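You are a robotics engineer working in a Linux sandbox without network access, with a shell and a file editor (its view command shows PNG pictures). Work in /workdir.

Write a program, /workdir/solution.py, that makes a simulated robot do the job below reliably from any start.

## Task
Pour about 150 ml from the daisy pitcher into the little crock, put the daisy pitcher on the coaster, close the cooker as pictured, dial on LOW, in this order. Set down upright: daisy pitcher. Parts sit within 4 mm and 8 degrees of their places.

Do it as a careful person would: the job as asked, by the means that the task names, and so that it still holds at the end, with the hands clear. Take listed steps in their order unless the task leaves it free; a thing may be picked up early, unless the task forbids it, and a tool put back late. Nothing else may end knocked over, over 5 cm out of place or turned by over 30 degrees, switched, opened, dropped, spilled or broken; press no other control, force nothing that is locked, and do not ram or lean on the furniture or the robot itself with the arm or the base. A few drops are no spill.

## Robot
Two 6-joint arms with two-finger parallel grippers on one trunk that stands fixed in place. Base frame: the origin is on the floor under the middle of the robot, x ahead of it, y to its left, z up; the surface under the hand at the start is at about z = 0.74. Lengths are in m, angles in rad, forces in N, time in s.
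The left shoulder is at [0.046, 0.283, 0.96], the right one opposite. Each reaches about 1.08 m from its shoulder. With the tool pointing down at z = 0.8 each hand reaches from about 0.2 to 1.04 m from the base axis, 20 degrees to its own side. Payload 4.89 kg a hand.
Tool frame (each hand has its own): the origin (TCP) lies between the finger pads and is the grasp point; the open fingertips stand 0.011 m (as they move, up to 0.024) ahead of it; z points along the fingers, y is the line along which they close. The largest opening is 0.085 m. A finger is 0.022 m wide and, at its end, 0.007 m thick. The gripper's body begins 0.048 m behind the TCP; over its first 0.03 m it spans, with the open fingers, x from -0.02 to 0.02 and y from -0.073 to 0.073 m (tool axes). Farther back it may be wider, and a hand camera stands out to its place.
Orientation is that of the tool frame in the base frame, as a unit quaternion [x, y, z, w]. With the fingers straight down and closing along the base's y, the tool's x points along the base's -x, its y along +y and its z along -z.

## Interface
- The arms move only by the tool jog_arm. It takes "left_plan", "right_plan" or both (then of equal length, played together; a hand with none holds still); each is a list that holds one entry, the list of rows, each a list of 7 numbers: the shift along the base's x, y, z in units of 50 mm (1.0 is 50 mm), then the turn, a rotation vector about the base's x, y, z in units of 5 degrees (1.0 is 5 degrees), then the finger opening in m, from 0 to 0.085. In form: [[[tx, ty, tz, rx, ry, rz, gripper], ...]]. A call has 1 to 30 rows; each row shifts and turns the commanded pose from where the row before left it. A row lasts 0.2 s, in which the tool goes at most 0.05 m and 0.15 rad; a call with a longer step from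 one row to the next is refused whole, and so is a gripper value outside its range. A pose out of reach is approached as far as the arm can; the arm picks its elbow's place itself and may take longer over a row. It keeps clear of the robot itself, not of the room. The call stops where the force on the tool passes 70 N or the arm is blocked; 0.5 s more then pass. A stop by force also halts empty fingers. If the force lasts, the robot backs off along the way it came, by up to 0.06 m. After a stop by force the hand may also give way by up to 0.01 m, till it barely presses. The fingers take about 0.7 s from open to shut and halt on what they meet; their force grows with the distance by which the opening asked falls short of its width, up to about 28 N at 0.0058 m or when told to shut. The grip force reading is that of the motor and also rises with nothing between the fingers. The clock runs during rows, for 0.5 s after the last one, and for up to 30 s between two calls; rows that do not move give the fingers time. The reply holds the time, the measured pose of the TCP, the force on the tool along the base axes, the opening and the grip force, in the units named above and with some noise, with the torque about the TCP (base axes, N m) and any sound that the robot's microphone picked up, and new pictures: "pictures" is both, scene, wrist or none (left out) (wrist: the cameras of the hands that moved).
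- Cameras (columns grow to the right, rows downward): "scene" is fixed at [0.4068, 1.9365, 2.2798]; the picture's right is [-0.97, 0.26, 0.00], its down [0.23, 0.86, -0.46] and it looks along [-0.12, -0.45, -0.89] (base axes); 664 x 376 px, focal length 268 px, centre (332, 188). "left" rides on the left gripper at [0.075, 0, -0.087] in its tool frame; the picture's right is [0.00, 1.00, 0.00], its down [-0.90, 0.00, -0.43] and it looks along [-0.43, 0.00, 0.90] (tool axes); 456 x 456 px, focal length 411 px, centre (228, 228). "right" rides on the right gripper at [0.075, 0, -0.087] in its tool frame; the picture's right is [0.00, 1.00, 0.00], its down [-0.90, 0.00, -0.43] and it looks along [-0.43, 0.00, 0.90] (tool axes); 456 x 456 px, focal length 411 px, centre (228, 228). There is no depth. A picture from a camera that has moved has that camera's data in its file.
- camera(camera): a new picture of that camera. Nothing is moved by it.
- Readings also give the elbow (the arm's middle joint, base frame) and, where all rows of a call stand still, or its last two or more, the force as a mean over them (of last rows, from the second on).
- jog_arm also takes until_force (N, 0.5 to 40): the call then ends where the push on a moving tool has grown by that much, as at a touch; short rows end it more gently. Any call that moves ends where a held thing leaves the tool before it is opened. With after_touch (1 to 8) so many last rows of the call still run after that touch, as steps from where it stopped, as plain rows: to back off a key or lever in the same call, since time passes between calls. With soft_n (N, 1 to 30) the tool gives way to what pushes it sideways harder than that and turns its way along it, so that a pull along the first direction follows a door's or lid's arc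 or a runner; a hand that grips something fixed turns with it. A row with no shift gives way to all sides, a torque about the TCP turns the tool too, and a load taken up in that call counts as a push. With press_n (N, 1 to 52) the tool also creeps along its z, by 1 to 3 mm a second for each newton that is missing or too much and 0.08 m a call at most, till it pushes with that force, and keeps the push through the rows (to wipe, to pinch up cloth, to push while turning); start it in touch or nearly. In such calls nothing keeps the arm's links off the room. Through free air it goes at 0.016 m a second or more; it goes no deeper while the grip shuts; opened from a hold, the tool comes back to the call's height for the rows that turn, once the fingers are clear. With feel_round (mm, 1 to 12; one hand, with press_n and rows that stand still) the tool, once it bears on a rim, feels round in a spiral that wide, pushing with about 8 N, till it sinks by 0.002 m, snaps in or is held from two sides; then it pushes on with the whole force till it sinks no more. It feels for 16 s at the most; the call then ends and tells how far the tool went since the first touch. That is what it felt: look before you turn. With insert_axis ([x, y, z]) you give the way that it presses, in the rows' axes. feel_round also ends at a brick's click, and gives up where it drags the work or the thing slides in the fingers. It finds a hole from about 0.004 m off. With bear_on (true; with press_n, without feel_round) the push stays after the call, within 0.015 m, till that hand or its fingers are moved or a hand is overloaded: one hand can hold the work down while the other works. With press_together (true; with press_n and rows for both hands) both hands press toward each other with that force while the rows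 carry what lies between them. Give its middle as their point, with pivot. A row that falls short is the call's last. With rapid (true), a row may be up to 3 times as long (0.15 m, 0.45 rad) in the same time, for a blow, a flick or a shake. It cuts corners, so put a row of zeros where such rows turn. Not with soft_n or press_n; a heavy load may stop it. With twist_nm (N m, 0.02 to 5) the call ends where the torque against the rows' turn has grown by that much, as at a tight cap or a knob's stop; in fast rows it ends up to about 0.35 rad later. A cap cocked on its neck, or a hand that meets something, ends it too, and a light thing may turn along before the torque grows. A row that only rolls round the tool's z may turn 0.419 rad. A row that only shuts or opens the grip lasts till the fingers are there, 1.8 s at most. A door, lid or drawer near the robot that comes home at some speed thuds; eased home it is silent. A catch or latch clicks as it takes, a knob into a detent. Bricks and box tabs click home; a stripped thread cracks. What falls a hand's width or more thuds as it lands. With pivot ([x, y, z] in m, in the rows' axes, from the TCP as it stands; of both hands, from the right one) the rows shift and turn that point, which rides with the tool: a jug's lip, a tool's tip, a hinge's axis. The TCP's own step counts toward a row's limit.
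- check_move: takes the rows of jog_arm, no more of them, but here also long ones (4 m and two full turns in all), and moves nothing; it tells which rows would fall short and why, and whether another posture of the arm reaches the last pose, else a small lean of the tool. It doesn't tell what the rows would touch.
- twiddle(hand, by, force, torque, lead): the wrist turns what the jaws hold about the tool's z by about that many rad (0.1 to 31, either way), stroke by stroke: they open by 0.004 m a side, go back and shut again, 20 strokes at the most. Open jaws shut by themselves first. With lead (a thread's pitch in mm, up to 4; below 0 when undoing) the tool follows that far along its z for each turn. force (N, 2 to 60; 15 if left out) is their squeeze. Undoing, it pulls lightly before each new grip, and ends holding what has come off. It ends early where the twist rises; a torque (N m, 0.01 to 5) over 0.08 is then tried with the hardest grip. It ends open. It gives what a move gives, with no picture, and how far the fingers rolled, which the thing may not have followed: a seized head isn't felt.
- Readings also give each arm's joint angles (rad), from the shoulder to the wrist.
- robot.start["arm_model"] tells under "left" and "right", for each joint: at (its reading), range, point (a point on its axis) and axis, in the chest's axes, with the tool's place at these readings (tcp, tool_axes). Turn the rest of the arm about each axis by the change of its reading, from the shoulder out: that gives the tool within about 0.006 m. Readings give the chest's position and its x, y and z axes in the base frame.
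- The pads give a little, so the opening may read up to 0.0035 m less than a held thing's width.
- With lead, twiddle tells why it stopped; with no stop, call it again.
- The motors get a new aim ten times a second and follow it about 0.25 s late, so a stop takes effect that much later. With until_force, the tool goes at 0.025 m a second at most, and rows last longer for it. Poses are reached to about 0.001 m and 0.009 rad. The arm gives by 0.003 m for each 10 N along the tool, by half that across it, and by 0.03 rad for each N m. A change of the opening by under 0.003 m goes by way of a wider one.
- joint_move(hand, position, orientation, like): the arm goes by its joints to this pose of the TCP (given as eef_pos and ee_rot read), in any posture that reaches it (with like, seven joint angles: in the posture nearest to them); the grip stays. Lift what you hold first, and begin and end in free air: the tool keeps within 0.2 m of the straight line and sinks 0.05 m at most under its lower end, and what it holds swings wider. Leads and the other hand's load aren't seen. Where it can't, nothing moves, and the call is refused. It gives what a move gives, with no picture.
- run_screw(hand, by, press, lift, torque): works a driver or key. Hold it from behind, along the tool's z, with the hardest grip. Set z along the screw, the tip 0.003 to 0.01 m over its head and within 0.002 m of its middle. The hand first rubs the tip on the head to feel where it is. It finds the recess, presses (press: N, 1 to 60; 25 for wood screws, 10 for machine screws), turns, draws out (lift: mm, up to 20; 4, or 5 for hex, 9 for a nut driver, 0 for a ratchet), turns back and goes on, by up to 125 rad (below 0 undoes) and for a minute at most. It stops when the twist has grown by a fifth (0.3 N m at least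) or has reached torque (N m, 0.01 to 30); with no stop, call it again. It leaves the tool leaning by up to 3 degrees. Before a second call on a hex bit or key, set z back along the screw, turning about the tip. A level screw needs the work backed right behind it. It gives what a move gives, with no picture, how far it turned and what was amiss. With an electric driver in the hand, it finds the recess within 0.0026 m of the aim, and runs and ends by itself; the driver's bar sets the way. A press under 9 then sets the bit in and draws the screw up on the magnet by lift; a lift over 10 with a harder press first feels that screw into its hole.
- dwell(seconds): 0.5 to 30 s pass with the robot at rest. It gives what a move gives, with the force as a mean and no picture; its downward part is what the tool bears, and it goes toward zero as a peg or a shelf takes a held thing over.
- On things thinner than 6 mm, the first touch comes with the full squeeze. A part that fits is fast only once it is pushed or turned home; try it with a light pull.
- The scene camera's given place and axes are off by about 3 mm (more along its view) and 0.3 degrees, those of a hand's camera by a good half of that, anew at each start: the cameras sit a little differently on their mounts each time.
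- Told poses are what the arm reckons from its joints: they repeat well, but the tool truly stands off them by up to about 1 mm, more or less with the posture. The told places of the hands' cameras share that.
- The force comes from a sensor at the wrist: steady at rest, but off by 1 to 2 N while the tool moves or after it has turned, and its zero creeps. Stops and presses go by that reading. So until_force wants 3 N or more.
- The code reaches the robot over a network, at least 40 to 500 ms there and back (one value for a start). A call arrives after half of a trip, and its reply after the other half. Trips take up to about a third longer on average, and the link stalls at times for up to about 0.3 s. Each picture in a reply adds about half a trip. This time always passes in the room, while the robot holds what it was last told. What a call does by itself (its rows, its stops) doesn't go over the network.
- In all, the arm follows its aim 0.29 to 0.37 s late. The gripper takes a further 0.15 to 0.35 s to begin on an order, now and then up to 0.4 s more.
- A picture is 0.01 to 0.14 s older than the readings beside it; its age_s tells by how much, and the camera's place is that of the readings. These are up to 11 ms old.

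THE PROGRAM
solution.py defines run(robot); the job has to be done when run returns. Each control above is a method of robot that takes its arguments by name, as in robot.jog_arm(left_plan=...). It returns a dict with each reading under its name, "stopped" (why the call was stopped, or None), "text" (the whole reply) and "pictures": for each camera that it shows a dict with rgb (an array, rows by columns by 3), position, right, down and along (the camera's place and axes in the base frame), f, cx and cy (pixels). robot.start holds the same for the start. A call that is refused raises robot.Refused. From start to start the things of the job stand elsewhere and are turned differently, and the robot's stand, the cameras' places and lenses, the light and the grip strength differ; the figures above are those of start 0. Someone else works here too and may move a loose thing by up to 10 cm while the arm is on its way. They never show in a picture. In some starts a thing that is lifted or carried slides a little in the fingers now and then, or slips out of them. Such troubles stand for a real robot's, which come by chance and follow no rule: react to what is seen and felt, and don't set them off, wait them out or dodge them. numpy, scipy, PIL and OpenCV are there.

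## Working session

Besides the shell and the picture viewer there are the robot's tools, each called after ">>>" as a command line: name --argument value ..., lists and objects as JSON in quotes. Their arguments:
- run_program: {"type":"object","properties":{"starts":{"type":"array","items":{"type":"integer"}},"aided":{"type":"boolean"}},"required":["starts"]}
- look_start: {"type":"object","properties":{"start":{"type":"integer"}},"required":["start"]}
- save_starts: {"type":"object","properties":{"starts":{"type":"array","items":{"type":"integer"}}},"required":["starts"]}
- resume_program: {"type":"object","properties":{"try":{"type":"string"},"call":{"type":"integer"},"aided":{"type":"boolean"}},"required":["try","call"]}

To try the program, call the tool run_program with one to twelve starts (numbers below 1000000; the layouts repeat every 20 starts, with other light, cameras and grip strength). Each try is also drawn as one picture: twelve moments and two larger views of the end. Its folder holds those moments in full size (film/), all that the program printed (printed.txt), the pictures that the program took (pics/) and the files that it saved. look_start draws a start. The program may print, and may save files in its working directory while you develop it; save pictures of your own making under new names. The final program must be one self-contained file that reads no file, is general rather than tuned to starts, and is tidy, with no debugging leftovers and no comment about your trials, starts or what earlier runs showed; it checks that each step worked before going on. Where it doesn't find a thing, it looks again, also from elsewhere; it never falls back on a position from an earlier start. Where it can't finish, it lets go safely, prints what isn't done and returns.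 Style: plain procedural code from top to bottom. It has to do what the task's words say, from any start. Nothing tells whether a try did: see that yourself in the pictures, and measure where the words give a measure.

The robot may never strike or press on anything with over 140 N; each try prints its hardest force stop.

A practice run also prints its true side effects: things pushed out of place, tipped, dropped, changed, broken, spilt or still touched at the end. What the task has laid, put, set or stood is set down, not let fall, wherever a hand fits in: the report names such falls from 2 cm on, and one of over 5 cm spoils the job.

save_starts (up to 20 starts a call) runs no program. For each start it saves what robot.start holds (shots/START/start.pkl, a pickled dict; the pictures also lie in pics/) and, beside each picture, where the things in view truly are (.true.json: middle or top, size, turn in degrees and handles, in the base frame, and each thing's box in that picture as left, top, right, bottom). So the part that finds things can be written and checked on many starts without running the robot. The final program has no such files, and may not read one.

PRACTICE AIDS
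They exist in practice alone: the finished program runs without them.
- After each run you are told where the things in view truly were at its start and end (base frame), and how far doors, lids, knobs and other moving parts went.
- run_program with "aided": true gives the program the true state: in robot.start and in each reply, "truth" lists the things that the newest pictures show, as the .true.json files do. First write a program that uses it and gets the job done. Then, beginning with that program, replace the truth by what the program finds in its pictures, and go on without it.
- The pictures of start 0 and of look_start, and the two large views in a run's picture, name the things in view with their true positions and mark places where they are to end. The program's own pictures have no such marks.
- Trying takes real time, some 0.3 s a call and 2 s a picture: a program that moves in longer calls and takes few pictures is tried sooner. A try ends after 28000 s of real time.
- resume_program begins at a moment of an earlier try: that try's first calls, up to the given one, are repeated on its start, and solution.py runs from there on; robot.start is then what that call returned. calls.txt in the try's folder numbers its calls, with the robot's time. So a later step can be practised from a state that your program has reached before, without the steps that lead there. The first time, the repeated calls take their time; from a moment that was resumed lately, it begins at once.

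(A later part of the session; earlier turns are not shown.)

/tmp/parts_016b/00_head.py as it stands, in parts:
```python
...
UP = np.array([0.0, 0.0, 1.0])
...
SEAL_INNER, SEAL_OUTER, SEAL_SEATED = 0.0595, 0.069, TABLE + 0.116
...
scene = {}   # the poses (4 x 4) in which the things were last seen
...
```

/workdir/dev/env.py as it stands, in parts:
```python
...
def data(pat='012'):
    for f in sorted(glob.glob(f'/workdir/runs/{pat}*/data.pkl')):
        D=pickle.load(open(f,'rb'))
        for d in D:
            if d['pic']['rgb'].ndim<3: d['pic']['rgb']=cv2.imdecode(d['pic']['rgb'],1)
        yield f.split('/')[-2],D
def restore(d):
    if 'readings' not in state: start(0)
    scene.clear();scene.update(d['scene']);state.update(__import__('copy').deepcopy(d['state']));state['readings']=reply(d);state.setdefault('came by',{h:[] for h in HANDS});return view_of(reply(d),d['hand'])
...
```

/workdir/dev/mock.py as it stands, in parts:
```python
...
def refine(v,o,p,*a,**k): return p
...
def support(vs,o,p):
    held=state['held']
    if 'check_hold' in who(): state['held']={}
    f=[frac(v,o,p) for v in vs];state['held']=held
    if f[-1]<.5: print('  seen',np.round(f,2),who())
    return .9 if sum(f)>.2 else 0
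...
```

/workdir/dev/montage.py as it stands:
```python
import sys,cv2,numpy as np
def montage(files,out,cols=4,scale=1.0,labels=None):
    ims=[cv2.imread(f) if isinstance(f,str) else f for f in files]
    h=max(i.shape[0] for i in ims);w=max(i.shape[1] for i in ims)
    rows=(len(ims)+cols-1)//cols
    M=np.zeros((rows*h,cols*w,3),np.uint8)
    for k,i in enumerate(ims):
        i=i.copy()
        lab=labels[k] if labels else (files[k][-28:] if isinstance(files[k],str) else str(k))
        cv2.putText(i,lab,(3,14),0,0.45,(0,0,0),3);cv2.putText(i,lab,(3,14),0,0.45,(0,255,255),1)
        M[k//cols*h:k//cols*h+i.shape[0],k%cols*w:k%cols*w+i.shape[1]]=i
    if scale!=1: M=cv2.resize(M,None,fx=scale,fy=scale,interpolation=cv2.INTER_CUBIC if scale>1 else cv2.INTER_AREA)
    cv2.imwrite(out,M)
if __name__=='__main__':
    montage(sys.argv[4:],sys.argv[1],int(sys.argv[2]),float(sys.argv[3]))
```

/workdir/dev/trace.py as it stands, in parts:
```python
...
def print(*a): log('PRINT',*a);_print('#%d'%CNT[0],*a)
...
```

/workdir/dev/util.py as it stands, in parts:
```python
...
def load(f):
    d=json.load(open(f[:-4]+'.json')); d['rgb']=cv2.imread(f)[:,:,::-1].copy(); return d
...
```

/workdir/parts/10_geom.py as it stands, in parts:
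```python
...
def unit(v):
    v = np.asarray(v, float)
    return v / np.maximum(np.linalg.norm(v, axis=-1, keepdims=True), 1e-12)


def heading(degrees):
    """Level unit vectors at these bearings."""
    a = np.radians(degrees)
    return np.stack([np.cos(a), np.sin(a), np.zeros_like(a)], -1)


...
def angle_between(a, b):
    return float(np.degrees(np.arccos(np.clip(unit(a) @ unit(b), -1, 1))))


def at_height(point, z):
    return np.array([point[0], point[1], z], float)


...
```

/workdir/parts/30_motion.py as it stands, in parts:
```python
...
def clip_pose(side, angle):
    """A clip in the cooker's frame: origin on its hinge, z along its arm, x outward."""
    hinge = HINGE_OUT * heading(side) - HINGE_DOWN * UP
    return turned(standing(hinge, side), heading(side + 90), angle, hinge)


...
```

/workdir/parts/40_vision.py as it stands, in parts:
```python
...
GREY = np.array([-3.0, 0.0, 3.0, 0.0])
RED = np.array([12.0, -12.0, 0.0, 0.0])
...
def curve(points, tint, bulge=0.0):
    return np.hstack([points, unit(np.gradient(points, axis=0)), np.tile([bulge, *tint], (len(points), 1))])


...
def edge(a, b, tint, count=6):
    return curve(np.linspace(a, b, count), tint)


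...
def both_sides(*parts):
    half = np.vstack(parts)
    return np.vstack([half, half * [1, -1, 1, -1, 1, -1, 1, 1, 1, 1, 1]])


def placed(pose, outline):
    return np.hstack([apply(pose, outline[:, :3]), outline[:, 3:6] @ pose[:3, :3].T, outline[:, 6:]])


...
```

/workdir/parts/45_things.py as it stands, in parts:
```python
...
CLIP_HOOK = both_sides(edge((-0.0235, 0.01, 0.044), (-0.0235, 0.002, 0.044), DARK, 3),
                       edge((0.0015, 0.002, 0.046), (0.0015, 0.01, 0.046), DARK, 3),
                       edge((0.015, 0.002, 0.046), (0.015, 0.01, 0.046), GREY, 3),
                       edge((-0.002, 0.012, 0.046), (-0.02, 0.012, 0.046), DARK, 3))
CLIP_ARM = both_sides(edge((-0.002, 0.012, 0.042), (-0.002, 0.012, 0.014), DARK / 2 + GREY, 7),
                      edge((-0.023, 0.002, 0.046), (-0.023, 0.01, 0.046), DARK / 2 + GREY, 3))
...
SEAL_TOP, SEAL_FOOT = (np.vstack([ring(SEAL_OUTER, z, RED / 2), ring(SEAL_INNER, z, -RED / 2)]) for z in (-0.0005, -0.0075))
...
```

>>> run_program --starts '[120,121,122,123,124,125,126,127,128,130,137]'

```text
start 120: the program ran to its end; ended at 457 s after 161 calls; force stops 0; side effects: none; picture: runs/018_start120/film.png
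truly, at the start (base frame, m): daisy pitcher middle [0.828, -0.072, 0.8], turned 155.0 degrees; little crock middle [0.718, 0.102, 0.811], turned -135.0 degrees; coaster top [0.799, 0.339, 0.746], turned 45.0 degrees; little slow cooker middle [0.698, 0.123, 0.788], turned -135.0 degrees; lid seal middle [0.561, -0.053, 0.764], turned -138.0 degrees; little cooker lid middle [0.437, 0.055, 0.775], turned -134.0 degrees; dial thermometer middle [0.694, -0.08, 0.755], turned 52.0 degrees; right lid clip middle [0.64, 0.024, 0.833], turned to 70.0 degrees (shut 0.0, open 70.0); drying board middle [0.537, -0.027, 0.767], turned -138.0 degrees; little cooker dial middle [0.646, 0.175, 0.777], turned to 0.0 degrees (shut 0.0, open 180.0); left lid clip middle [0.796, 0.18, 0.833], turned to 70.0 degrees (shut 0.0, open 70.0)
truly, at the end (base frame, m): daisy pitcher middle [0.804, 0.324, 0.806], turned 105.0 degrees; little crock middle [0.718, 0.103, 0.811], turned -135.0 degrees; coaster top [0.799, 0.339, 0.746], turned 45.0 degrees; little slow cooker middle [0.698, 0.123, 0.788], turned -135.0 degrees; lid seal middle [0.719, 0.103, 0.852], turned -138.0 degrees; little cooker lid middle [0.718, 0.104, 0.871], turned -134.0 degrees; dial thermometer middle [0.694, -0.08, 0.755], turned 52.0 degrees
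truly, parts that move: right lid clip turns from 0 (shut) to 70 (open) degrees: 70 at the start, 70 to 70 on the way, 70 at the end; little cooker dial turns from 0 (shut) to 180 (open) degrees: 0 at the start, 0 to 0 on the way, 0 at the end; left lid clip turns from 0 (shut) to 70 (open) degrees: 70 at the start, -0 to 70 on the way, -0 at the end
#63 Poured about 149 ml.
#140 Trouble: a clip is no longer where it was.
#145 Trouble: a clip is no longer where it was.
#150 Trouble: a clip is no longer where it was.
#155 Trouble: a clip is no longer where it was.
#160 Trouble: a clip is no longer where it was.
#161 Not done: shut the clips; stand the thermometer in the lid; turn the thermometer as pictured; turn the dial to LOW.

start 121: the program ran to its end; ended at 592 s after 206 calls; force stops 0; side effects: none; picture: runs/018_start121/film.png
truly, at the start (base frame, m): daisy pitcher middle [0.836, -0.079, 0.8], turned -128.0 degrees; little crock middle [0.647, -0.11, 0.811], turned -135.0 degrees; coaster top [0.728, 0.127, 0.746], turned 45.0 degrees; little slow cooker middle [0.627, -0.09, 0.788], turned -135.0 degrees; lid seal middle [0.462, -0.316, 0.764], turned -135.0 degrees; little cooker lid middle [0.352, -0.18, 0.775], turned -145.0 degrees; dial thermometer middle [0.554, -0.424, 0.755], turned -123.0 degrees; right lid clip middle [0.569, -0.188, 0.833], turned to 70.0 degrees (shut 0.0, open 70.0); drying board middle [0.438, -0.291, 0.767], turned -135.0 degrees; slow cooker leaflet middle [0.824, -0.465, 0.873], turned -150.0 degrees
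truly, at the end (base frame, m): daisy pitcher middle [0.734, 0.145, 0.806], turned -108.0 degrees; little crock middle [0.646, -0.11, 0.811], turned -135.0 degrees; little slow cooker middle [0.626, -0.089, 0.788], turned -135.0 degrees; lid seal middle [0.647, -0.109, 0.852], turned -137.0 degrees; little cooker lid middle [0.647, -0.109, 0.871], turned -145.0 degrees; dial thermometer middle [0.647, -0.109, 0.85], turned -137.0 degrees; second light switch rocker middle [0.722, -0.812, 1.193], turned to 7.0 degrees (shut -7.0, open 7.0); light switch rocker middle [0.741, -0.793, 1.193], turned to 7.0 degrees (shut -7.0, open 7.0)
truly, parts that move: right lid clip turns from 0 (shut) to 70 (open) degrees: 70 at the start, -0 to 70 on the way, 0 at the end; left lid clip turns from 0 (shut) to 70 (open) degrees: 70 at the start, -0 to 70 on the way, 0 at the end; little cooker dial turns from 0 (shut) to 180 (open) degrees: 0 at the start, 0 to 90.5 on the way, 90.5 at the end; second light switch rocker turns from -7 (shut) to 7 (open) degrees: 7 at the start, 7 to 7 on the way, 7 at the end; light switch rocker turns from -7 (shut) to 7 (open) degrees: 7 at the start, 7 to 7 on the way, 7 at the end
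#46 Poured about 146 ml.
#156 Trouble: the thermometer is nowhere to be seen.
#206 The job is done.

start 122: the program ran to its end; ended at 549 s after 185 calls; force stops 0; side effects: none; picture: runs/018_start122/film.png
truly, at the start (base frame, m): daisy pitcher middle [0.609, 0.324, 0.8], turned 95.0 degrees; little crock middle [0.485, 0.38, 0.811], turned -90.0 degrees; coaster top [0.439, 0.637, 0.746], turned 44.0 degrees; little slow cooker middle [0.456, 0.38, 0.788], turned -90.0 degrees; lid seal middle [0.5, 0.129, 0.764], turned -100.0 degrees; little cooker lid middle [0.323, 0.129, 0.775], turned -95.0 degrees; dial thermometer middle [0.66, 0.183, 0.751], turned -147.0 degrees; left lid clip middle [0.485, 0.491, 0.833], turned to 70.0 degrees (shut 0.0, open 70.0); right lid clip middle [0.485, 0.27, 0.833], turned to 70.0 degrees (shut 0.0, open 70.0)
truly, at the end (base frame, m): daisy pitcher middle [0.446, 0.622, 0.806], turned 115.0 degrees; little crock middle [0.485, 0.38, 0.811], turned -90.0 degrees; coaster top [0.439, 0.637, 0.746], turned 44.0 degrees; little slow cooker middle [0.457, 0.38, 0.788], turned -90.0 degrees; lid seal middle [0.484, 0.38, 0.852], turned -100.0 degrees; little cooker lid middle [0.484, 0.382, 0.871], turned -97.0 degrees; dial thermometer middle [0.484, 0.383, 0.85], turned -91.0 degrees
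truly, parts that move: left lid clip turns from 0 (shut) to 70 (open) degrees: 70 at the start, -0 to 70 on the way, 0 at the end; right lid clip turns from 0 (shut) to 70 (open) degrees: 70 at the start, -0 to 70 on the way, -0 at the end; little cooker dial turns from 0 (shut) to 180 (open) degrees: 0 at the start, 0 to 90.5 on the way, 90.5 at the end
#47 Poured about 151 ml.
#185 The job is done.

start 123: the program ran to its end; ended at 450 s after 167 calls; force stops 0; side effects: none; picture: runs/018_start123/film.png
truly, at the start (base frame, m): daisy pitcher middle [0.835, 0.177, 0.8], turned -137.0 degrees; little crock middle [0.682, 0.067, 0.811], turned -135.0 degrees; coaster top [0.764, 0.304, 0.746], turned 45.0 degrees; little slow cooker middle [0.662, 0.087, 0.788], turned -135.0 degrees; lid seal middle [0.518, -0.126, 0.764], turned -135.0 degrees; little cooker lid middle [0.38, -0.036, 0.775], turned -53.0 degrees; dial thermometer middle [0.679, -0.149, 0.75], turned 19.0 degrees; little cooker dial middle [0.61, 0.139, 0.777], turned to 0.0 degrees (shut 0.0, open 180.0); right lid clip middle [0.604, -0.011, 0.833], turned to 70.0 degrees (shut 0.0, open 70.0); left lid clip middle [0.76, 0.145, 0.833], turned to 70.0 degrees (shut 0.0, open 70.0)
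truly, at the end (base frame, m): daisy pitcher middle [0.766, 0.321, 0.806], turned -97.0 degrees; little crock middle [0.682, 0.067, 0.811], turned -135.0 degrees; little slow cooker middle [0.662, 0.087, 0.788], turned -135.0 degrees; lid seal middle [0.684, 0.067, 0.852], turned -135.0 degrees; little cooker lid middle [0.681, 0.066, 0.871], turned -53.0 degrees; dial thermometer middle [0.681, 0.066, 0.85], turned -135.0 degrees
truly, parts that move: little cooker dial turns from 0 (shut) to 180 (open) degrees: 0 at the start, 0 to 90.5 on the way, 90.5 at the end; right lid clip turns from 0 (shut) to 70 (open) degrees: 70 at the start, -0 to 70 on the way, -0 at the end; left lid clip turns from 0 (shut) to 70 (open) degrees: 70 at the start, -0 to 70 on the way, 0 at the end
#40 Poured about 151 ml.
#167 The job is done.

start 124: the program ran to its end; ended at 536 s after 167 calls; force stops 0; side effects: none; picture: runs/018_start124/film.png
truly, at the start (base frame, m): daisy pitcher middle [0.802, 0.125, 0.8], turned -137.0 degrees; little crock middle [0.647, -0.039, 0.811], turned -135.0 degrees; coaster top [0.728, 0.198, 0.746], turned 45.0 degrees; little slow cooker middle [0.627, -0.019, 0.788], turned -135.0 degrees; lid seal middle [0.471, -0.232, 0.764], turned -134.0 degrees; little cooker lid middle [0.36, -0.118, 0.775], turned 133.0 degrees; dial thermometer middle [0.455, 0.026, 0.75], turned -74.0 degrees; right lid clip middle [0.569, -0.117, 0.833], turned to 70.0 degrees (shut 0.0, open 70.0); left lid clip middle [0.725, 0.039, 0.833], turned to 70.0 degrees (shut 0.0, open 70.0); coaster middle [0.728, 0.198, 0.743], turned -135.0 degrees; drying board middle [0.446, -0.207, 0.767], turned -134.0 degrees; little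 cooker dial middle [0.575, 0.033, 0.777], turned to 0.0 degrees (shut 0.0, open 180.0)
truly, at the end (base frame, m): daisy pitcher middle [0.731, 0.215, 0.806], turned -97.0 degrees; little crock middle [0.646, -0.039, 0.811], turned -135.0 degrees; coaster top [0.728, 0.198, 0.746], turned 45.0 degrees; little slow cooker middle [0.626, -0.019, 0.788], turned -135.0 degrees; little cooker lid middle [0.646, -0.039, 0.871], turned 133.0 degrees; dial thermometer middle [0.646, -0.039, 0.85], turned -136.0 degrees
truly, parts that move: right lid clip turns from 0 (shut) to 70 (open) degrees: 70 at the start, -0 to 70 on the way, -0 at the end; left lid clip turns from 0 (shut) to 70 (open) degrees: 70 at the start, -0 to 70 on the way, -0 at the end; little cooker dial turns from 0 (shut) to 180 (open) degrees: 0 at the start, 0 to 90.5 on the way, 90.5 at the end
#42 Poured about 149 ml.
#167 The job is done.

start 125: the program ran to its end; ended at 504 s after 171 calls; force stops 0; side effects: none; picture: runs/018_start125/film.png
truly, at the start (base frame, m): daisy pitcher middle [0.81, 0.103, 0.8], turned 64.0 degrees; little crock middle [0.682, -0.004, 0.811], turned -135.0 degrees; coaster top [0.764, 0.233, 0.746], turned 45.0 degrees; little slow cooker middle [0.662, 0.016, 0.788], turned -135.0 degrees; lid seal middle [0.527, -0.192, 0.764], turned -133.0 degrees; little cooker lid middle [0.428, -0.021, 0.774], turned 156.0 degrees; dial thermometer middle [0.755, -0.172, 0.75], turned 171.0 degrees; right lid clip middle [0.604, -0.082, 0.833], turned to 70.0 degrees (shut 0.0, open 70.0)
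truly, at the end (base frame, m): daisy pitcher middle [0.762, 0.215, 0.806], turned 83.0 degrees; little crock middle [0.682, -0.004, 0.811], turned -135.0 degrees; coaster top [0.764, 0.233, 0.746], turned 45.0 degrees; little slow cooker middle [0.661, 0.016, 0.788], turned -135.0 degrees; lid seal middle [0.683, -0.005, 0.852], turned -135.0 degrees; little cooker lid middle [0.682, -0.005, 0.871], turned 156.0 degrees; dial thermometer middle [0.681, -0.005, 0.85], turned -138.0 degrees
truly, parts that move: right lid clip turns from 0 (shut) to 70 (open) degrees: 70 at the start, -0 to 70 on the way, -0 at the end; left lid clip turns from 0 (shut) to 70 (open) degrees: 70 at the start, -0 to 70 on the way, -0 at the end; little cooker dial turns from 0 (shut) to 180 (open) degrees: 0 at the start, 0 to 90.3 on the way, 90.3 at the end
#43 Poured about 153 ml.
#171 The job is done.

start 126: the program ran to its end; ended at 683 s after 254 calls; force stops 0; side effects: none; picture: runs/018_start126/film.png
truly, at the start (base frame, m): daisy pitcher middle [0.895, 0.171, 0.8], turned 154.0 degrees; little crock middle [0.753, 0.067, 0.811], turned -135.0 degrees; coaster top [0.834, 0.304, 0.746], turned 45.0 degrees; little slow cooker middle [0.733, 0.087, 0.788], turned -135.0 degrees; lid seal middle [0.615, -0.108, 0.764], turned -138.0 degrees; little cooker lid middle [0.471, 0.006, 0.775], turned 135.0 degrees; dial thermometer middle [0.658, -0.208, 0.76], turned 148.0 degrees; right lid clip middle [0.675, -0.011, 0.833], turned to 70.0 degrees (shut 0.0, open 70.0); drying board middle [0.592, -0.082, 0.767], turned -138.0 degrees
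truly, at the end (base frame, m): daisy pitcher middle [0.817, 0.302, 0.806], turned 3.0 degrees; little crock middle [0.752, 0.067, 0.811], turned -136.0 degrees; coaster top [0.835, 0.304, 0.746], turned 45.0 degrees; little slow cooker middle [0.732, 0.087, 0.788], turned -136.0 degrees; lid seal middle [0.751, 0.066, 0.852], turned -139.0 degrees; little cooker lid middle [0.754, 0.068, 0.871], turned 134.0 degrees; dial thermometer middle [0.754, 0.069, 0.85], turned -139.0 degrees; second light switch rocker middle [0.828, -0.635, 1.193], turned to 7.0 degrees (shut -7.0, open 7.0)
truly, parts that move: right lid clip turns from 0 (shut) to 70 (open) degrees: 70 at the start, -0 to 70 on the way, -0 at the end; left lid clip turns from 0 (shut) to 70 (open) degrees: 70 at the start, -0 to 70 on the way, -0 at the end; little cooker dial turns from 0 (shut) to 180 (open) degrees: 0 at the start, 0 to 90.4 on the way, 90.4 at the end; second light switch rocker turns from -7 (shut) to 7 (open) degrees: 7 at the start, 7 to 7 on the way, 7 at the end; light switch rocker turns from -7 (shut) to 7 (open) degrees: 7 at the start, 7 to 7 on the way, 7 at the end
#50 Trouble: the crock can't be reached.
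#82 Poured about 150 ml.
#82 Trouble: the coaster can't be reached.
#254 The job is done.

start 127: the program ran to its end; ended at 480 s after 178 calls; force stops 0; side effects: none; picture: runs/018_start127/film.png
truly, at the start (base frame, m): daisy pitcher middle [0.846, 0.256, 0.8], turned -150.0 degrees; little crock middle [0.682, 0.138, 0.811], turned -135.0 degrees; coaster top [0.764, 0.375, 0.746], turned 45.0 degrees; little slow cooker middle [0.662, 0.158, 0.788], turned -135.0 degrees; lid seal middle [0.497, -0.058, 0.764], turned -136.0 degrees; little cooker lid middle [0.368, 0.066, 0.775], turned 129.0 degrees; dial thermometer middle [0.714, -0.027, 0.75], turned 1.0 degrees; right lid clip middle [0.604, 0.06, 0.833], turned to 70.0 degrees (shut 0.0, open 70.0)
truly, at the end (base frame, m): daisy pitcher middle [0.781, 0.378, 0.806], turned -170.0 degrees; little crock middle [0.682, 0.137, 0.811], turned -135.0 degrees; coaster top [0.764, 0.375, 0.746], turned 45.0 degrees; little slow cooker middle [0.662, 0.158, 0.788], turned -135.0 degrees; lid seal middle [0.684, 0.137, 0.852], turned -135.0 degrees; little cooker lid middle [0.683, 0.137, 0.871], turned 128.0 degrees; dial thermometer middle [0.684, 0.136, 0.85], turned -137.0 degrees
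truly, parts that move: right lid clip turns from 0 (shut) to 70 (open) degrees: 70 at the start, -0 to 70 on the way, -0 at the end; left lid clip turns from 0 (shut) to 70 (open) degrees: 70 at the start, -0 to 70 on the way, -0 at the end; little cooker dial turns from 0 (shut) to 180 (open) degrees: 0 at the start, 0 to 90.4 on the way, 90.4 at the end
#43 Poured about 148 ml.
#178 The job is done.

start 128: the program ran to its end; ended at 276 s after 105 calls; force stops 0; side effects: none; picture: runs/018_start128/film.png
truly, at the start (base frame, m): daisy pitcher middle [0.82, 0.155, 0.8], turned -153.0 degrees; little crock middle [0.647, 0.032, 0.811], turned -135.0 degrees; coaster top [0.728, 0.269, 0.746], turned 45.0 degrees; little slow cooker middle [0.627, 0.052, 0.788], turned -135.0 degrees; lid seal middle [0.491, -0.155, 0.764], turned -133.0 degrees; little cooker lid middle [0.316, -0.064, 0.774], turned -38.0 degrees; dial thermometer middle [0.44, 0.07, 0.755], turned 144.0 degrees; right lid clip middle [0.569, -0.046, 0.833], turned to 70.0 degrees (shut 0.0, open 70.0); drying board middle [0.465, -0.131, 0.767], turned -133.0 degrees
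truly, at the end (base frame, m): daisy pitcher middle [0.745, 0.27, 0.806], turned -173.0 degrees; little crock middle [0.647, 0.032, 0.811], turned -135.0 degrees; coaster top [0.728, 0.269, 0.746], turned 45.0 degrees; little slow cooker middle [0.627, 0.052, 0.788], turned -135.0 degrees; lid seal middle [0.486, -0.205, 0.759], turned -130.0 degrees; little cooker lid middle [0.316, -0.064, 0.774], turned -38.0 degrees; dial thermometer middle [0.438, 0.072, 0.755], turned 144.0 degrees
truly, parts that move: right lid clip turns from 0 (shut) to 70 (open) degrees: 70 at the start, 70 to 70 on the way, 70 at the end; left lid clip turns from 0 (shut) to 70 (open) degrees: 70 at the start, 70 to 70 on the way, 70 at the end; little cooker dial turns from 0 (shut) to 180 (open) degrees: 0 at the start, 0 to 0 on the way, 0 at the end
#41 Poured about 150 ml.
#63 Trouble: the seal slipped out of the fingers.
#74 Trouble: the grip on the seal failed.
#84 Trouble: the grip on the seal failed.
#94 Trouble: the grip on the seal failed.
#104 Trouble: the grip on the seal failed.
#105 Not done: lay the seal on the crock; put the lid on; shut the clips; stand the thermometer in the lid; turn the thermometer as pictured; turn the dial to LOW.

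start 130: the program ran to its end; ended at 698 s after 237 calls; force stops 0; side effects: none; picture: runs/018_start130/film.png
truly, at the start (base frame, m): daisy pitcher middle [0.937, 0.099, 0.8], turned -144.0 degrees; little crock middle [0.788, -0.039, 0.811], turned -135.0 degrees; coaster top [0.87, 0.198, 0.746], turned 45.0 degrees; little slow cooker middle [0.768, -0.019, 0.788], turned -135.0 degrees; lid seal middle [0.591, -0.218, 0.764], turned -136.0 degrees; little cooker lid middle [0.439, -0.12, 0.775], turned -77.0 degrees; dial thermometer middle [0.818, -0.207, 0.75], turned 18.0 degrees; right lid clip middle [0.71, -0.117, 0.833], turned to 70.0 degrees (shut 0.0, open 70.0); drying board middle [0.567, -0.192, 0.767], turned -136.0 degrees; little cooker dial middle [0.716, 0.033, 0.777], turned to 0.0 degrees (shut 0.0, open 180.0)
truly, at the end (base frame, m): daisy pitcher middle [0.855, 0.193, 0.806], turned 19.0 degrees; little crock middle [0.788, -0.039, 0.811], turned -135.0 degrees; coaster top [0.87, 0.198, 0.746], turned 45.0 degrees; little slow cooker middle [0.768, -0.019, 0.788], turned -135.0 degrees; lid seal middle [0.79, -0.038, 0.852], turned -136.0 degrees; little cooker lid middle [0.788, -0.038, 0.871], turned -77.0 degrees; dial thermometer middle [0.788, -0.038, 0.85], turned -136.0 degrees
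truly, parts that move: right lid clip turns from 0 (shut) to 70 (open) degrees: 70 at the start, -0 to 70 on the way, -0 at the end; little cooker dial turns from 0 (shut) to 180 (open) degrees: 0 at the start, 0 to 90.5 on the way, 90.5 at the end; left lid clip turns from 0 (shut) to 70 (open) degrees: 70 at the start, -0 to 70 on the way, -0 at the end
#70 Poured about 143 ml.
#70 Trouble: the coaster can't be reached.
#237 The job is done.

start 137: the program ran to its end; ended at 495 s after 189 calls; force stops 0; side effects: none; picture: runs/018_start137/film.png
truly, at the start (base frame, m): daisy pitcher middle [0.636, 0.191, 0.8], turned -111.0 degrees; little crock middle [0.535, 0.03, 0.811], turned -90.0 degrees; coaster top [0.425, 0.255, 0.746], turned 90.0 degrees; little slow cooker middle [0.506, 0.03, 0.788], turned -90.0 degrees; lid seal middle [0.523, -0.25, 0.764], turned -90.0 degrees; little cooker lid middle [0.34, -0.236, 0.775], turned 47.0 degrees; dial thermometer middle [0.558, -0.051, 0.75], turned 87.0 degrees; left lid clip middle [0.535, 0.141, 0.833], turned to 70.0 degrees (shut 0.0, open 70.0); right lid clip middle [0.535, -0.08, 0.833], turned to 70.0 degrees (shut 0.0, open 70.0); drying board middle [0.488, -0.25, 0.767], turned -90.0 degrees
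truly, at the end (base frame, m): daisy pitcher middle [0.436, 0.268, 0.806], turned -131.0 degrees; little crock middle [0.535, 0.03, 0.811], turned -90.0 degrees; coaster top [0.425, 0.255, 0.746], turned 90.0 degrees; little slow cooker middle [0.507, 0.03, 0.788], turned -90.0 degrees; lid seal middle [0.536, 0.03, 0.852], turned -91.0 degrees; little cooker lid middle [0.535, 0.03, 0.871], turned 46.0 degrees; dial thermometer middle [0.535, 0.03, 0.85], turned -91.0 degrees
truly, parts that move: left lid clip turns from 0 (shut) to 70 (open) degrees: 70 at the start, -0 to 70 on the way, -0 at the end; right lid clip turns from 0 (shut) to 70 (open) degrees: 70 at the start, -0 to 70 on the way, -0 at the end; little cooker dial turns from 0 (shut) to 180 (open) degrees: 0 at the start, 0 to 90.5 on the way, 90.5 at the end
#40 Poured about 149 ml.
#189 The job is done.
```

```bash
cd /workdir; cat dev/looks.py; echo; awk '/^#5[5-9] /,/^#85 /' runs/018_start128/log.txt | cut -c1-190 | sed 's/fit_seal>fit_part>//'; echo; awk '/^  \.13[4-9] /,/^#141 /' runs/018_start120/log.txt | cut -c1-170 | head -24
```

```text
exec(open('/workdir/dev/env.py').read())
# usage: looks.py PAT 'condition on d,n' [max]
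ims=[]
for n,D in data(sys.argv[1]):
    for d in D:
        if 'mount' not in d['state'] or not eval(sys.argv[2]): continue
        v=restore(d);it=[(outline_of(k),p) for k,p in scene.items() if k in SEARCH]
        it+=[(OUTLINES[k],pose_of(h)@p) for h,(k,p) in state['held'].items()]+[(LEAFLET,p) for k,p in scene.items() if k=='leaflet']
        im=draw(v,it if len(sys.argv)<5 else []);cv2.putText(im,'%s #%d %s %s'%(n[9:],d['n'],d['hand'][0],d['label'][-30:]),(5,16),0,.5,(255,255,255),1);ims.append(im)
print(len(ims));tile(ims[:int(sys.argv[3])],W=1830)

#55 162 sight seal 0.93 [ 0.4918 -0.1541  0.767 ]  (1.9s)
  .56 170.6 l27 [0.4079, 0.5131, 1.2202] F[1.2, 0.2, -0.4] w0.0851 0 lay_on_crock>take>reach>park>travel 
  .57 172.9 r4 [0.4078, -0.5137, 1.2198] F[-0.4, -0.2, 0.1] w0.0304 0 lay_on_crock>take>reach>set_grip 
  .58 177.2 r18 [0.5026, -0.2179, 0.8559] F[0.4, -0.4, 0.9] w0.0304 0 lay_on_crock>take>reach>travel 
  .59 178.0 r1 [0.5027, -0.218, 0.856] F[0.1, -0.3, 0.8] w0.0304 0 lay_on_crock>take 
#59 178 confirm seal True sup 0.87 d[-1.1 -1.5  0. ]  (0.0s)
  .60 179.2 r2 [0.5022, -0.2179, 0.8278] F[0.0, -0.5, 0.3] w0.0304 0 lay_on_crock>take 
  .61 181.7 r9 [0.5021, -0.2184, 0.7854] F[0.5, -0.8, 0.6] w0.0304 0 lay_on_crock>take 
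  .62 184.2 r4 [0.5019, -0.2192, 0.7854] F[1.3, -0.3, 0.8] w0.0089 29 lay_on_crock>take>set_grip 
  .63 186.4 r6 [0.502, -0.2176, 0.9202] F[0.2, -0.1, 0.0] w0.0000 22 lay_on_crock ['stopped in row 6 (right hand): the held thing left the tool; the commanded pose is now t
#63 186 PRINT Trouble: the seal slipped out of the fingers.
  .64 189.3 r10 [0.5171, -0.1687, 0.9335] F[1.5, 0.6, -1.0] w0.0848 0 find>look_at>travel 
  .65 190.2 r1 [0.517, -0.1689, 0.9334] F[1.5, 1.0, -0.5] w0.0848 0 find>look_at 
#65 190 sight seal 0.91 [ 0.4924 -0.1746  0.7637]  (1.7s)
  .66 194.4 r4 [0.517, -0.1688, 0.9334] F[1.4, 1.2, -0.3] w0.0300 0 lay_on_crock>take>reach>set_grip 
  .67 196.7 r8 [0.4811, -0.238, 0.8527] F[1.0, 0.2, 0.3] w0.0300 0 lay_on_crock>take>reach>travel 
  .68 197.6 r1 [0.4813, -0.2379, 0.8529] F[1.3, 0.0, 0.0] w0.0300 0 lay_on_crock>take 
#68 198 confirm seal True sup 0.75 d[-0.2 -0.9  0. ]  (0.0s)
  .69 198.8 r2 [0.4805, -0.2392, 0.8241] F[1.0, 0.2, -0.1] w0.0300 0 lay_on_crock>take 
  .70 201.6 r9 [0.4812, -0.239, 0.7836] F[-1.0, 0.7, 0.8] w0.0300 0 lay_on_crock>take ['stopped in row 9 (right hand): the force on the tool changed by as much as was asked
  .71 202.5 r1 [0.4812, -0.239, 0.7835] F[-1.2, 0.0, 3.5] w0.0300 0 lay_on_crock>take>settle 
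  .72 204.7 r4 [0.4814, -0.2386, 0.7832] F[-0.6, -0.4, 1.0] w0.0000 19 lay_on_crock>take>set_grip 
  .73 206.5 r4 [0.4812, -0.2388, 0.7834] F[-1.1, -0.6, 3.2] w0.0300 0 lay_on_crock>take>set_grip 
  .74 208.0 r3 [0.4822, -0.2388, 0.852] F[-1.1, 0.3, 0.0] w0.0300 0 lay_on_crock>take 
#74 208 PRINT Trouble: the grip on the seal failed.
  .75 211.3 r12 [0.507, -0.2014, 0.9321] F[0.2, 1.4, -2.7] w0.0851 0 find>look_at>travel 
  .76 212.2 r1 [0.507, -0.2014, 0.932] F[0.8, 1.6, -2.3] w0.0851 0 find>look_at 
#76 212 sight seal 0.92 [ 0.4907 -0.1795  0.764 ]  (1.6s)
  .77 216.1 r4 [0.507, -0.2014, 0.932] F[0.9, 1.6, -2.5] w0.0300 0 lay_on_crock>take>reach>set_grip 
  .78 219.2 r12 [0.4797, -0.2429, 0.8532] F[-1.1, 0.0, 0.6] w0.0300 0 lay_on_crock>take>reach>travel 
  .79 220.1 r1 [0.4798, -0.2428, 0.8532] F[-1.1, -0.2, 0.3] w0.0300 0 lay_on_crock>take 
#79 220 confirm seal True sup 0.78 d[-0.6 -1.5  0. ]  (0.0s)
  .80 221.3 r2 [0.4789, -0.2446, 0.8245] F[-0.4, 0.1, -0.6] w0.0300 0 lay_on_crock>take 
  .81 223.8 r9 [0.4785, -0.2441, 0.783] F[0.5, -0.5, 0.9] w0.0300 0 lay_on_crock>take 
  .82 225.9 r4 [0.4785, -0.2441, 0.7833] F[0.0, -0.6, 1.0] w0.0000 22 lay_on_crock>take>set_grip 
  .83 228.1 r4 [0.4784, -0.2441, 0.7833] F[0.4, -0.1, -0.3] w0.0300 0 lay_on_crock>take>set_grip 
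  .84 229.4 r3 [0.4791, -0.2447, 0.8522] F[-0.3, -0.2, -0.2] w0.0300 0 lay_on_crock>take 
#84 229 PRINT Trouble: the grip on the seal failed.
  .85 232.7 r12 [0.5054, -0.2064, 0.934] F[0.9, 0.2, -1.7] w0.0848 0 find>look_at>travel 
  .86 233.5 r1 [0.5055, -0.2066, 0.9338] F[1.6, 0.6, -1.2] w0.0848 0 find>look_at 
#86 234 sight seal 0.92 [ 0.49   -0.1823  0.7639]  (1.6s)
  .87 237.7 r4 [0.5055, -0.2066, 0.9339] F[1.8, 1.0, -1.1] w0.0304 0 lay_on_crock>take>reach>set_grip 
  .88 240.8 r12 [0.4791, -0.2458, 0.8527] F[0.2, -0.5, 0.1] w0.0304 0 lay_on_crock>take>reach>travel 
  .89 241.6 r1 [0.4791, -0.2458, 0.8526] F[0.2, -0.4, 0.3] w0.0304 0 lay_on_crock>take 
#89 242 confirm seal True sup 0.78 d[-0.3 -1.2  0. ]  (0.0s)
  .90 242.8 r2 [0.4783, -0.2466, 0.8249] F[-0.2, -0.3, 0.0] w0.0304 0 lay_on_crock>take 
  .91 245.3 r9 [0.4782, -0.2466, 0.7828] F[-0.6, 0.6, 0.4] w0.0304 0 lay_on_crock>take 
  .92 247.4 r4 [0.4782, -0.2466, 0.7831] F[-0.3, 0.1, 1.7] w0.0000 20 lay_on_crock>take>set_grip 
  .93 249.5 r4 [0.4782, -0.2466, 0.7831] F[-0.2, 0.3, 0.7] w0.0300 0 lay_on_crock>take>set_grip 
  .94 250.8 r3 [0.4785, -0.2466, 0.8522] F[0.1, 0.3, 0.3] w0.0300 0 lay_on_crock>take 
#94 251 PRINT Trouble: the grip on the seal failed.
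  .95 254.0 r12 [0.5048, -0.2102, 0.9333] F[0.6, 0.7, -1.7] w0.0851 0 find>look_at>travel 
  .96 254.9 r1 [0.5048, -0.2103, 0.9333] F[1.3, 1.0, -1.9] w0.0851 0 find>look_at 
#96 255 sight seal 0.92 [ 0.4883 -0.187   0.7634]  (1.6s)
  .97 258.9 r4 [0.5048, -0.2103, 0.9333] F[1.9, 1.2, -1.5] w0.0297 0 lay_on_crock>take>reach>set_grip 
  .98 262.0 r12 [0.4769, -0.2504, 0.8527] F[-0.1, -0.2, -0.5] w0.0297 0 lay_on_crock>take>reach>travel 
  .99 262.9 r1 [0.4769, -0.2502, 0.8527] F[0.2, 0.2, -0.1] w0.0297 0 lay_on_crock>take 
#99 263 confirm seal True sup 0.79 d[ 0.3 -1.3  0. ]  (0.0s)
  .100 264.1 r2 [0.4777, -0.2515, 0.8235] F[-0.1, 0.1, 1.0] w0.0297 0 lay_on_crock>take 
  .101 266.6 r9 [0.4779, -0.2518, 0.7827] F[0.1, -0.4, 0.3] w0.0297 0 lay_on_crock>take 
  .102 268.6 r4 [0.4778, -0.2517, 0.7829] F[-0.3, 0.0, 0.2] w0.0000 19 lay_on_crock>take>set_grip 
  .103 270.7 r4 [0.4779, -0.2517, 0.7825] F[-0.2, -0.6, 0.1] w0.0300 0 lay_on_crock>take>set_grip 
  .104 272.0 r3 [0.477, -0.2518, 0.8524] F[0.1, 0.1, 0.2] w0.0300 0 lay_on_crock>take 
#104 272 PRINT Trouble: the grip on the seal failed.
  .105 276.1 r17 [0.4078, -0.5135, 1.2198] F[-0.4, 0.4, -0.9] w0.0300 0 park>travel 
#105 276 PRINT Not done: lay the seal on the crock; put the lid on; shut the clips; stand the thermometer in the lid; turn the thermometer as pictured; turn the dial to LOW.

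  .134 377.6 l3 [0.7604, 0.1473, 0.9298] F[2.3, 2.4, 1.9] w0.0396 0 shut_clips>shut_clip 
  .135 379.6 l5 [0.7024, 0.078, 1.0045] F[1.6, 2.8, 2.3] w0.0852 0 shut_clips>inspect_cooker>find>look_at>travel 
  .136 380.5 l1 [0.7026, 0.0782, 1.0045] F[1.6, 2.9, 2.3] w0.0852 0 shut_clips>inspect_cooker>find>look_at 
#136 380 sight lid 0.93 [0.7182 0.1046 0.8953]  (1.8s)
#136 380 best_of 0.0 0.88 (0.0s)
#136 380 best_of 47 0.68 (0.0s)
#136 380 best_of 1 0.89 (0.0s)
#136 380 confirm cooker True sup 0.82 d[-0.1 -0.1  0. ]  (0.0s)
  .137 385.5 l4 [0.7026, 0.0782, 1.0045] F[1.5, 2.9, 1.9] w0.0403 0 shut_clips>shut_clip>reach>set_grip 
  .138 392.2 l30 [0.6149, -0.0003, 0.9232] F[-2.4, -2.1, -0.8] w0.0403 0 shut_clips>shut_clip>reach>travel 
  .139 393.7 l4 [0.6108, -0.0025, 0.9207] F[-1.9, -2.8, -0.6] w0.0403 0 shut_clips>shut_clip>reach>travel 
  .140 394.6 l1 [0.6108, -0.0024, 0.9209] F[-1.9, -2.3, -1.1] w0.0403 0 shut_clips>shut_clip 
#140 395 support seen_near 0.38 (0.0s)
#140 395 support seen_near 0.35 (0.0s)
#140 395 PRINT Trouble: a clip is no longer where it was.
  .141 398.5 l14 [0.7448, 0.1196, 1.004] F[-3.7, -0.3, -0.2] w0.0852 0 shut_clips>inspect_cooker>find>look_at>travel 
  .142 399.4 l1 [0.7447, 0.1194, 1.0042] F[-3.3, 0.0, 0.5] w0.0852 0 shut_clips>inspect_cooker>find>look_at 
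#142 399 sight lid 0.93 [0.7182 0.1041 0.8959]  (1.9s)
#142 399 best_of 0.0 0.89 (0.0s)
#142 399 best_of 50 0.70 (0.0s)
#142 399 best_of 1 0.83 (0.0s)
#142 399 confirm cooker True sup 0.82 d[ 0.3 -0.1  0. ]  (0.0s)
  .143 404.0 l4 [0.7447, 0.1194, 1.0042] F[-4.1, -0.3, 0.0] w0.0396 0 shut_clips>shut_clip>reach>set_grip 
  .144 407.5 l14 [0.6108, -0.0045, 0.9195] F[-3.5, -1.6, -0.8] w0.0396 0 shut_clips>shut_clip>reach>travel 
```

```bash
cd /workdir && export OMP_NUM_THREADS=1 OPENBLAS_NUM_THREADS=1 && python3 dev/looks.py '018_start12[08]' "(n.endswith('128') and d['n'] in (59,65,68,76,99)) or (n.endswith('120') and d['n'] in (136,140,142))" 8
```

```text
8
```

View /workdir/view/a.png

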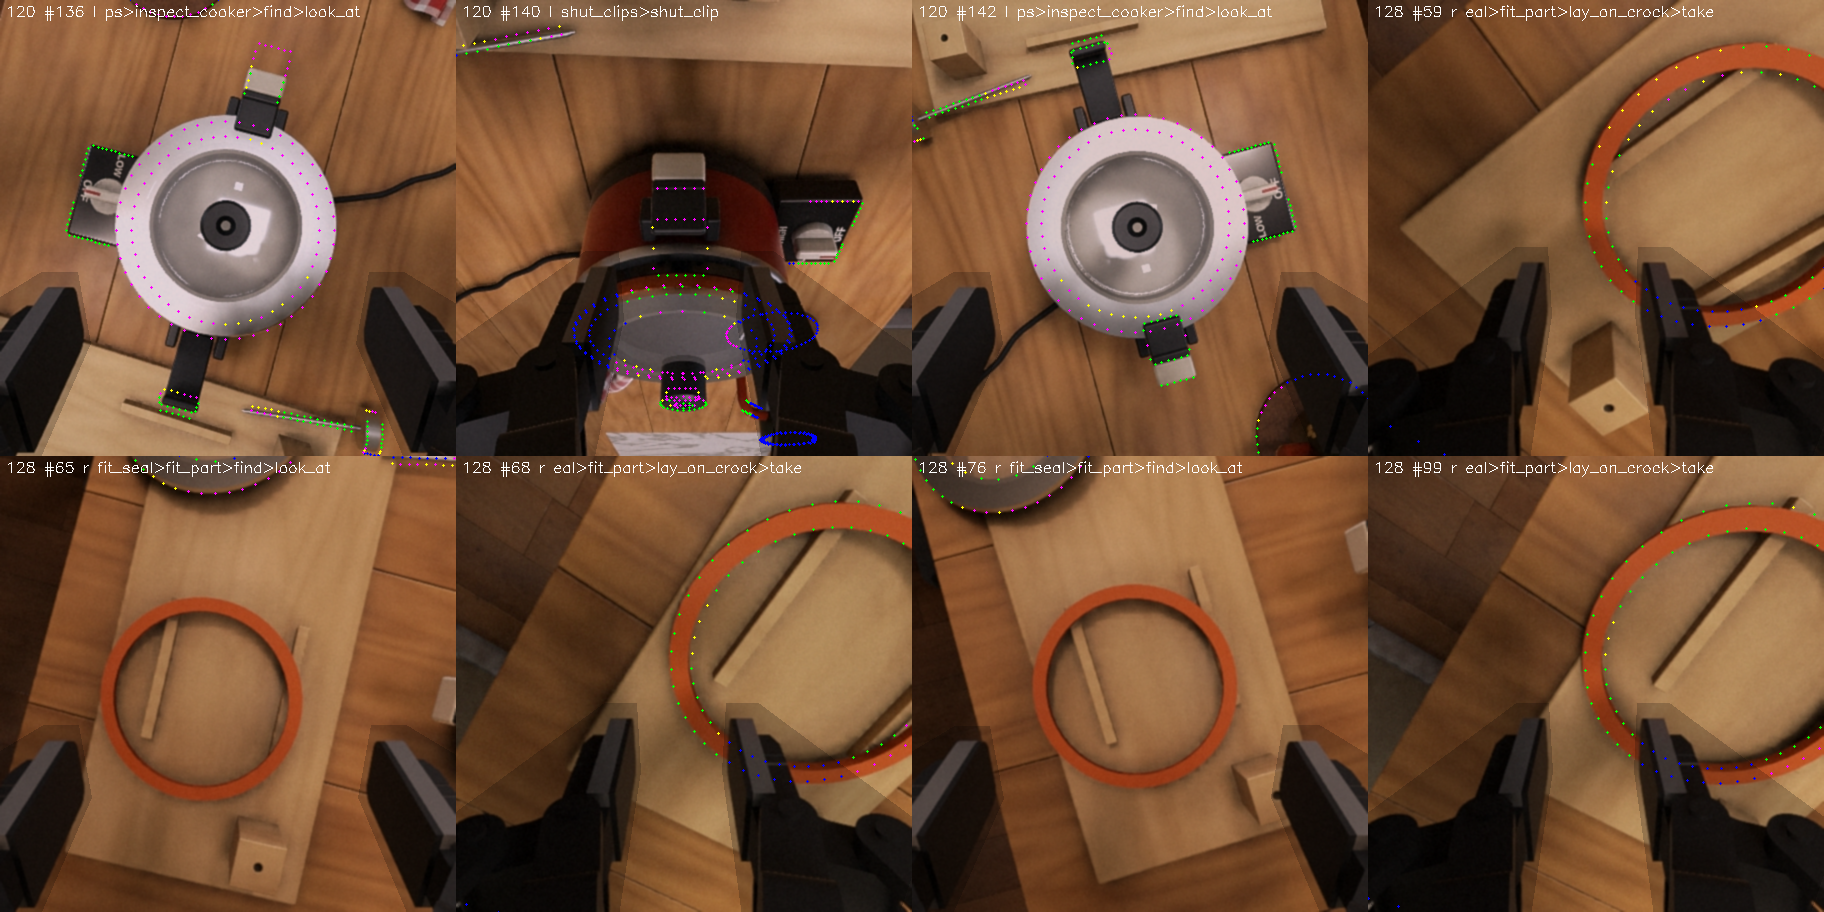

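```bash
cd /workdir && export OMP_NUM_THREADS=1 OPENBLAS_NUM_THREADS=1 && cat > dev/t1.py <<'EOF'
exec(open('/workdir/dev/env.py').read())
BOTH=np.vstack([SEAL_TOP,SEAL_FOOT])
mid=(SEAL_INNER+SEAL_OUTER)/2*heading(np.arange(-1,49)*7.5)-.004*UP
TOR=np.vstack([curve(mid,RED/2,.0054)[1:-1],curve(mid[::-1],RED/2,.0054)[1:-1]])
for pat in ('017','018'):
  for n,D in data(pat):
    for a,b in zip(D,D[1:]):
        if not (b['label'].startswith('fit_seal') and b['label'].endswith('take')): continue
        va=restore(a);vb=restore(b);p=scene['seal']
        s='%s #%d z%.4f t%.1f'%(n[9:],b['n'],p[2,3],angle_between(p[:3,2],UP))
        g=unit(at_height(vb['tool'][:3,3]-p[:3,3],0))*.064
        for o in (BOTH,TOR):
            q=refine([va,vb],o,p,(.002,.002,.003,3,3,0),blur=6.,rounds=20)
            zg=q[2,3]-g@q[:3,2]/q[2,2]
            s+=' | %.2f %s t%.1f grip %.4f'%(support([va,vb],o,q),np.round(1000*(q-p)[:3,3],1),angle_between(q[:3,2],UP),zg)
        print(s)
EOF
python3 dev/t1.py
```

```text
69 #62 z0.7660 t0.0 | 0.75 [-0.4 -1.   3. ] t2.6 grip 0.7668 | 0.82 [ 0.  -0.8  2.8] t1.0 grip 0.7677
71 #60 z0.7679 t0.0 | 0.85 [-0.3 -0.1  2.6] t0.6 grip 0.7707 | 0.88 [-0.2 -0.1  2.4] t0.1 grip 0.7703
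72 #67 z0.7661 t0.0 | 0.86 [ 0.3 -0.9  3.5] t2.2 grip 0.7676 | 0.89 [ 0.4 -0.9  3.1] t1.8 grip 0.7677
73 #61 z0.7668 t0.0 | 0.81 [-0.4 -0.1  3.1] t0.9 grip 0.7695 | 0.87 [-0.1  0.   2.7] t0.3 grip 0.7698
74 #58 z0.7674 t0.0 | 0.85 [-0.6 -0.3  2.7] t1.0 grip 0.7699 | 0.87 [-0.4 -0.3  1.9] t0.5 grip 0.7691
76 #59 z0.7661 t0.0 | 0.68 [-0.4 -0.6  2.4] t2.6 grip 0.7666 | 0.80 [ 0.2 -0.7  3.1] t1.7 grip 0.7676
78 #87 z0.7674 t0.0 | 0.86 [-0.9 -0.1  4.4] t2.6 grip 0.7706 | 0.89 [-0.4 -0.1  1.9] t0.2 grip 0.7694
79 #58 z0.7666 t0.0 | 0.85 [-0.6 -1.   4.4] t3.3 grip 0.7683 | 0.87 [-0.1 -0.8  2.2] t1.2 grip 0.7675
95 #87 z0.7668 t0.0 | 0.87 [-0.3  0.3  3.1] t0.8 grip 0.7707 | 0.89 [-0.1  0.2  2.4] t0.4 grip 0.7697
120 #82 z0.7664 t0.0 | 0.86 [0.3 0.  3.7] t0.2 grip 0.7702 | 0.90 [ 0.5 -0.   3.7] t1.0 grip 0.7698
121 #64 z0.7669 t0.0 | 0.75 [-0.6 -0.5  2.3] t2.3 grip 0.7678 | 0.85 [-0.  -0.7  2.7] t1.1 grip 0.7684
122 #67 z0.7670 t0.0 | 0.83 [-0.8 -0.8  3.4] t2.6 grip 0.7676 | 0.87 [-0.6 -0.6  2.4] t1.2 grip 0.7681
123 #58 z0.7675 t0.0 | 0.83 [-0.  -0.5  2.7] t0.9 grip 0.7691 | 0.87 [ 0.1 -0.4  2.1] t0.4 grip 0.7694
124 #60 z0.7674 t0.0 | 0.86 [-1.  -0.2  4.6] t2.9 grip 0.7705 | 0.88 [-0.2 -0.3  2.2] t0.4 grip 0.7692
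125 #61 z0.7668 t0.0 | 0.79 [-0.9  0.1  3.1] t2.1 grip 0.7697 | 0.84 [-0.4 -0.1  2.3] t0.4 grip 0.7688
126 #119 z0.7655 t0.0 | 0.82 [ 0.  -0.4  3.7] t1.0 grip 0.7681 | 0.88 [ 0.3 -0.3  3.6] t0.8 grip 0.7682
127 #62 z0.7667 t0.0 | 0.78 [-0.6 -0.3  2.7] t1.7 grip 0.7688 | 0.85 [-0.4 -0.3  2.6] t0.9 grip 0.7691
128 #59 z0.7670 t0.0 | 0.86 [-1.3 -1.2  4.3] t4.0 grip 0.7687 | 0.85 [-0.7 -1.   1.2] t1.1 grip 0.7675
128 #68 z0.7637 t0.0 | 0.86 [-0.  -1.7  4.9] t5.0 grip 0.7630 | 0.90 [ 0.2 -1.9  4.3] t6.2 grip 0.7612
128 #79 z0.7640 t0.0 | 0.86 [-0.3 -1.7  3.8] t4.1 grip 0.7632 | 0.89 [-0.1 -2.1  3.2] t5.6 grip 0.7610
128 #89 z0.7639 t0.0 | 0.86 [-0.1 -1.6  3.6] t4.1 grip 0.7629 | 0.89 [ 0.1 -1.8  3.1] t5.3 grip 0.7613
128 #99 z0.7634 t0.0 | 0.86 [ 0.4 -1.7  3.9] t4.7 grip 0.7624 | 0.89 [ 0.6 -1.9  3.5] t5.5 grip 0.7613
130 #103 z0.7670 t0.0 | 0.85 [-0.1 -0.   3.3] t0.1 grip 0.7702 | 0.89 [0.  0.  2.8] t0.4 grip 0.7700
137 #58 z0.7672 t0.0 | 0.85 [-0.2 -0.5  2.8] t0.8 grip 0.7691 | 0.88 [-0.  -0.6  2.2] t0.9 grip 0.7686
```

```bash
cd /workdir && export OMP_NUM_THREADS=1 OPENBLAS_NUM_THREADS=1 && cat > dev/t2.py <<'EOF'
exec(open('/workdir/dev/env.py').read())
import re
C=[]
for pat in ('016','017','018'):
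  for n,D in data(pat):
    for a,b in zip(D,D[1:]):
        if 'inspect_cooker>find>look_at' not in a['label'] or 'inspect_cooker' in b['label']: continue
        C.append((n,a,b['scene']['cooker'],{k:(70 if v>30 else 0) for k,v in b['state']['clips'].items()}))
pickle.dump(C,open('view/clips.pkl','wb'))
EOF
python3 dev/t2.py; cat > dev/t2.py <<'EOF'
exec(open('/workdir/dev/env.py').read())
C=pickle.load(open('view/clips.pkl','rb'))
A=np.array([*range(-3,51),70])
H2=np.vstack([CLIP_HOOK,both_sides(edge((0.014, 0.011, 0.046), (0.004, 0.011, 0.046), GREY, 4))])
for H in (CLIP_HOOK,H2):
  R={0:[],70:[]}
  for n,a,c,T in C:
    v=restore(a)
    for side,t in T.items():
        m=np.array([support([v],placed(clip_pose(side,x),CLIP_ARM if x>50 else H),c) for x in A])
        good=np.abs(A-t)<4
        R[t].append((round(m[good].max()-m[np.abs(A-t)>8].max(),2),round(m[good].max(),2),int(A[m.argmax()]),n[9:]+'#%d'%a['n']))
  for t in R: print(t,len(R[t]),[tuple(map(str,r)) for r in sorted(R[t])[:7]],np.median([r[0] for r in R[t]]),np.unique([r[2] for r in R[t]],return_counts=True))
EOF
python3 dev/t2.py | tr -d "'"
```

```text
0 98 [(0.37, 0.88, 0, 71#123), (0.4, 0.89, -1, 74#109), (0.41, 0.88, 1, 71#111), (0.42, 0.89, -1, 74#120), (0.44, 0.88, 0, 79#118), (0.45, 0.89, -1, 95#141), (0.46, 0.83, -1, 95#165)] 0.59 (array([-1,  0,  1,  2]), array([32, 42, 22,  2]))
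70 84 [(-0.18, 0.52, 49, 120#147), (-0.17, 0.57, 47, 120#157), (-0.17, 0.57, 49, 120#142), (-0.15, 0.53, 47, 120#136), (-0.14, 0.56, 50, 120#152), (-0.08, 0.6, 50, 120#119), (0.14, 0.74, 70, 66#127)] 0.36 (array([47, 49, 50, 70]), array([ 2,  2,  2, 78]))
0 98 [(0.47, 0.84, -1, 95#165), (0.47, 0.89, 0, 63#120), (0.47, 0.9, -1, 95#141), (0.48, 0.9, -1, 123#118), (0.48, 0.91, -1, 73#110), (0.49, 0.89, -1, 73#122), (0.5, 0.9, 0, 121#158)] 0.61 (array([-1,  0,  1,  2]), array([37, 38, 22,  1]))
70 84 [(-0.01, 0.52, 50, 120#147), (0.01, 0.53, 70, 120#136), (0.01, 0.56, 70, 120#152), (0.01, 0.57, 70, 120#157), (0.02, 0.57, 70, 120#142), (0.04, 0.6, 70, 120#119), (0.2, 0.74, 70, 66#127)] 0.39 (array([50, 70]), array([ 1, 83]))
```

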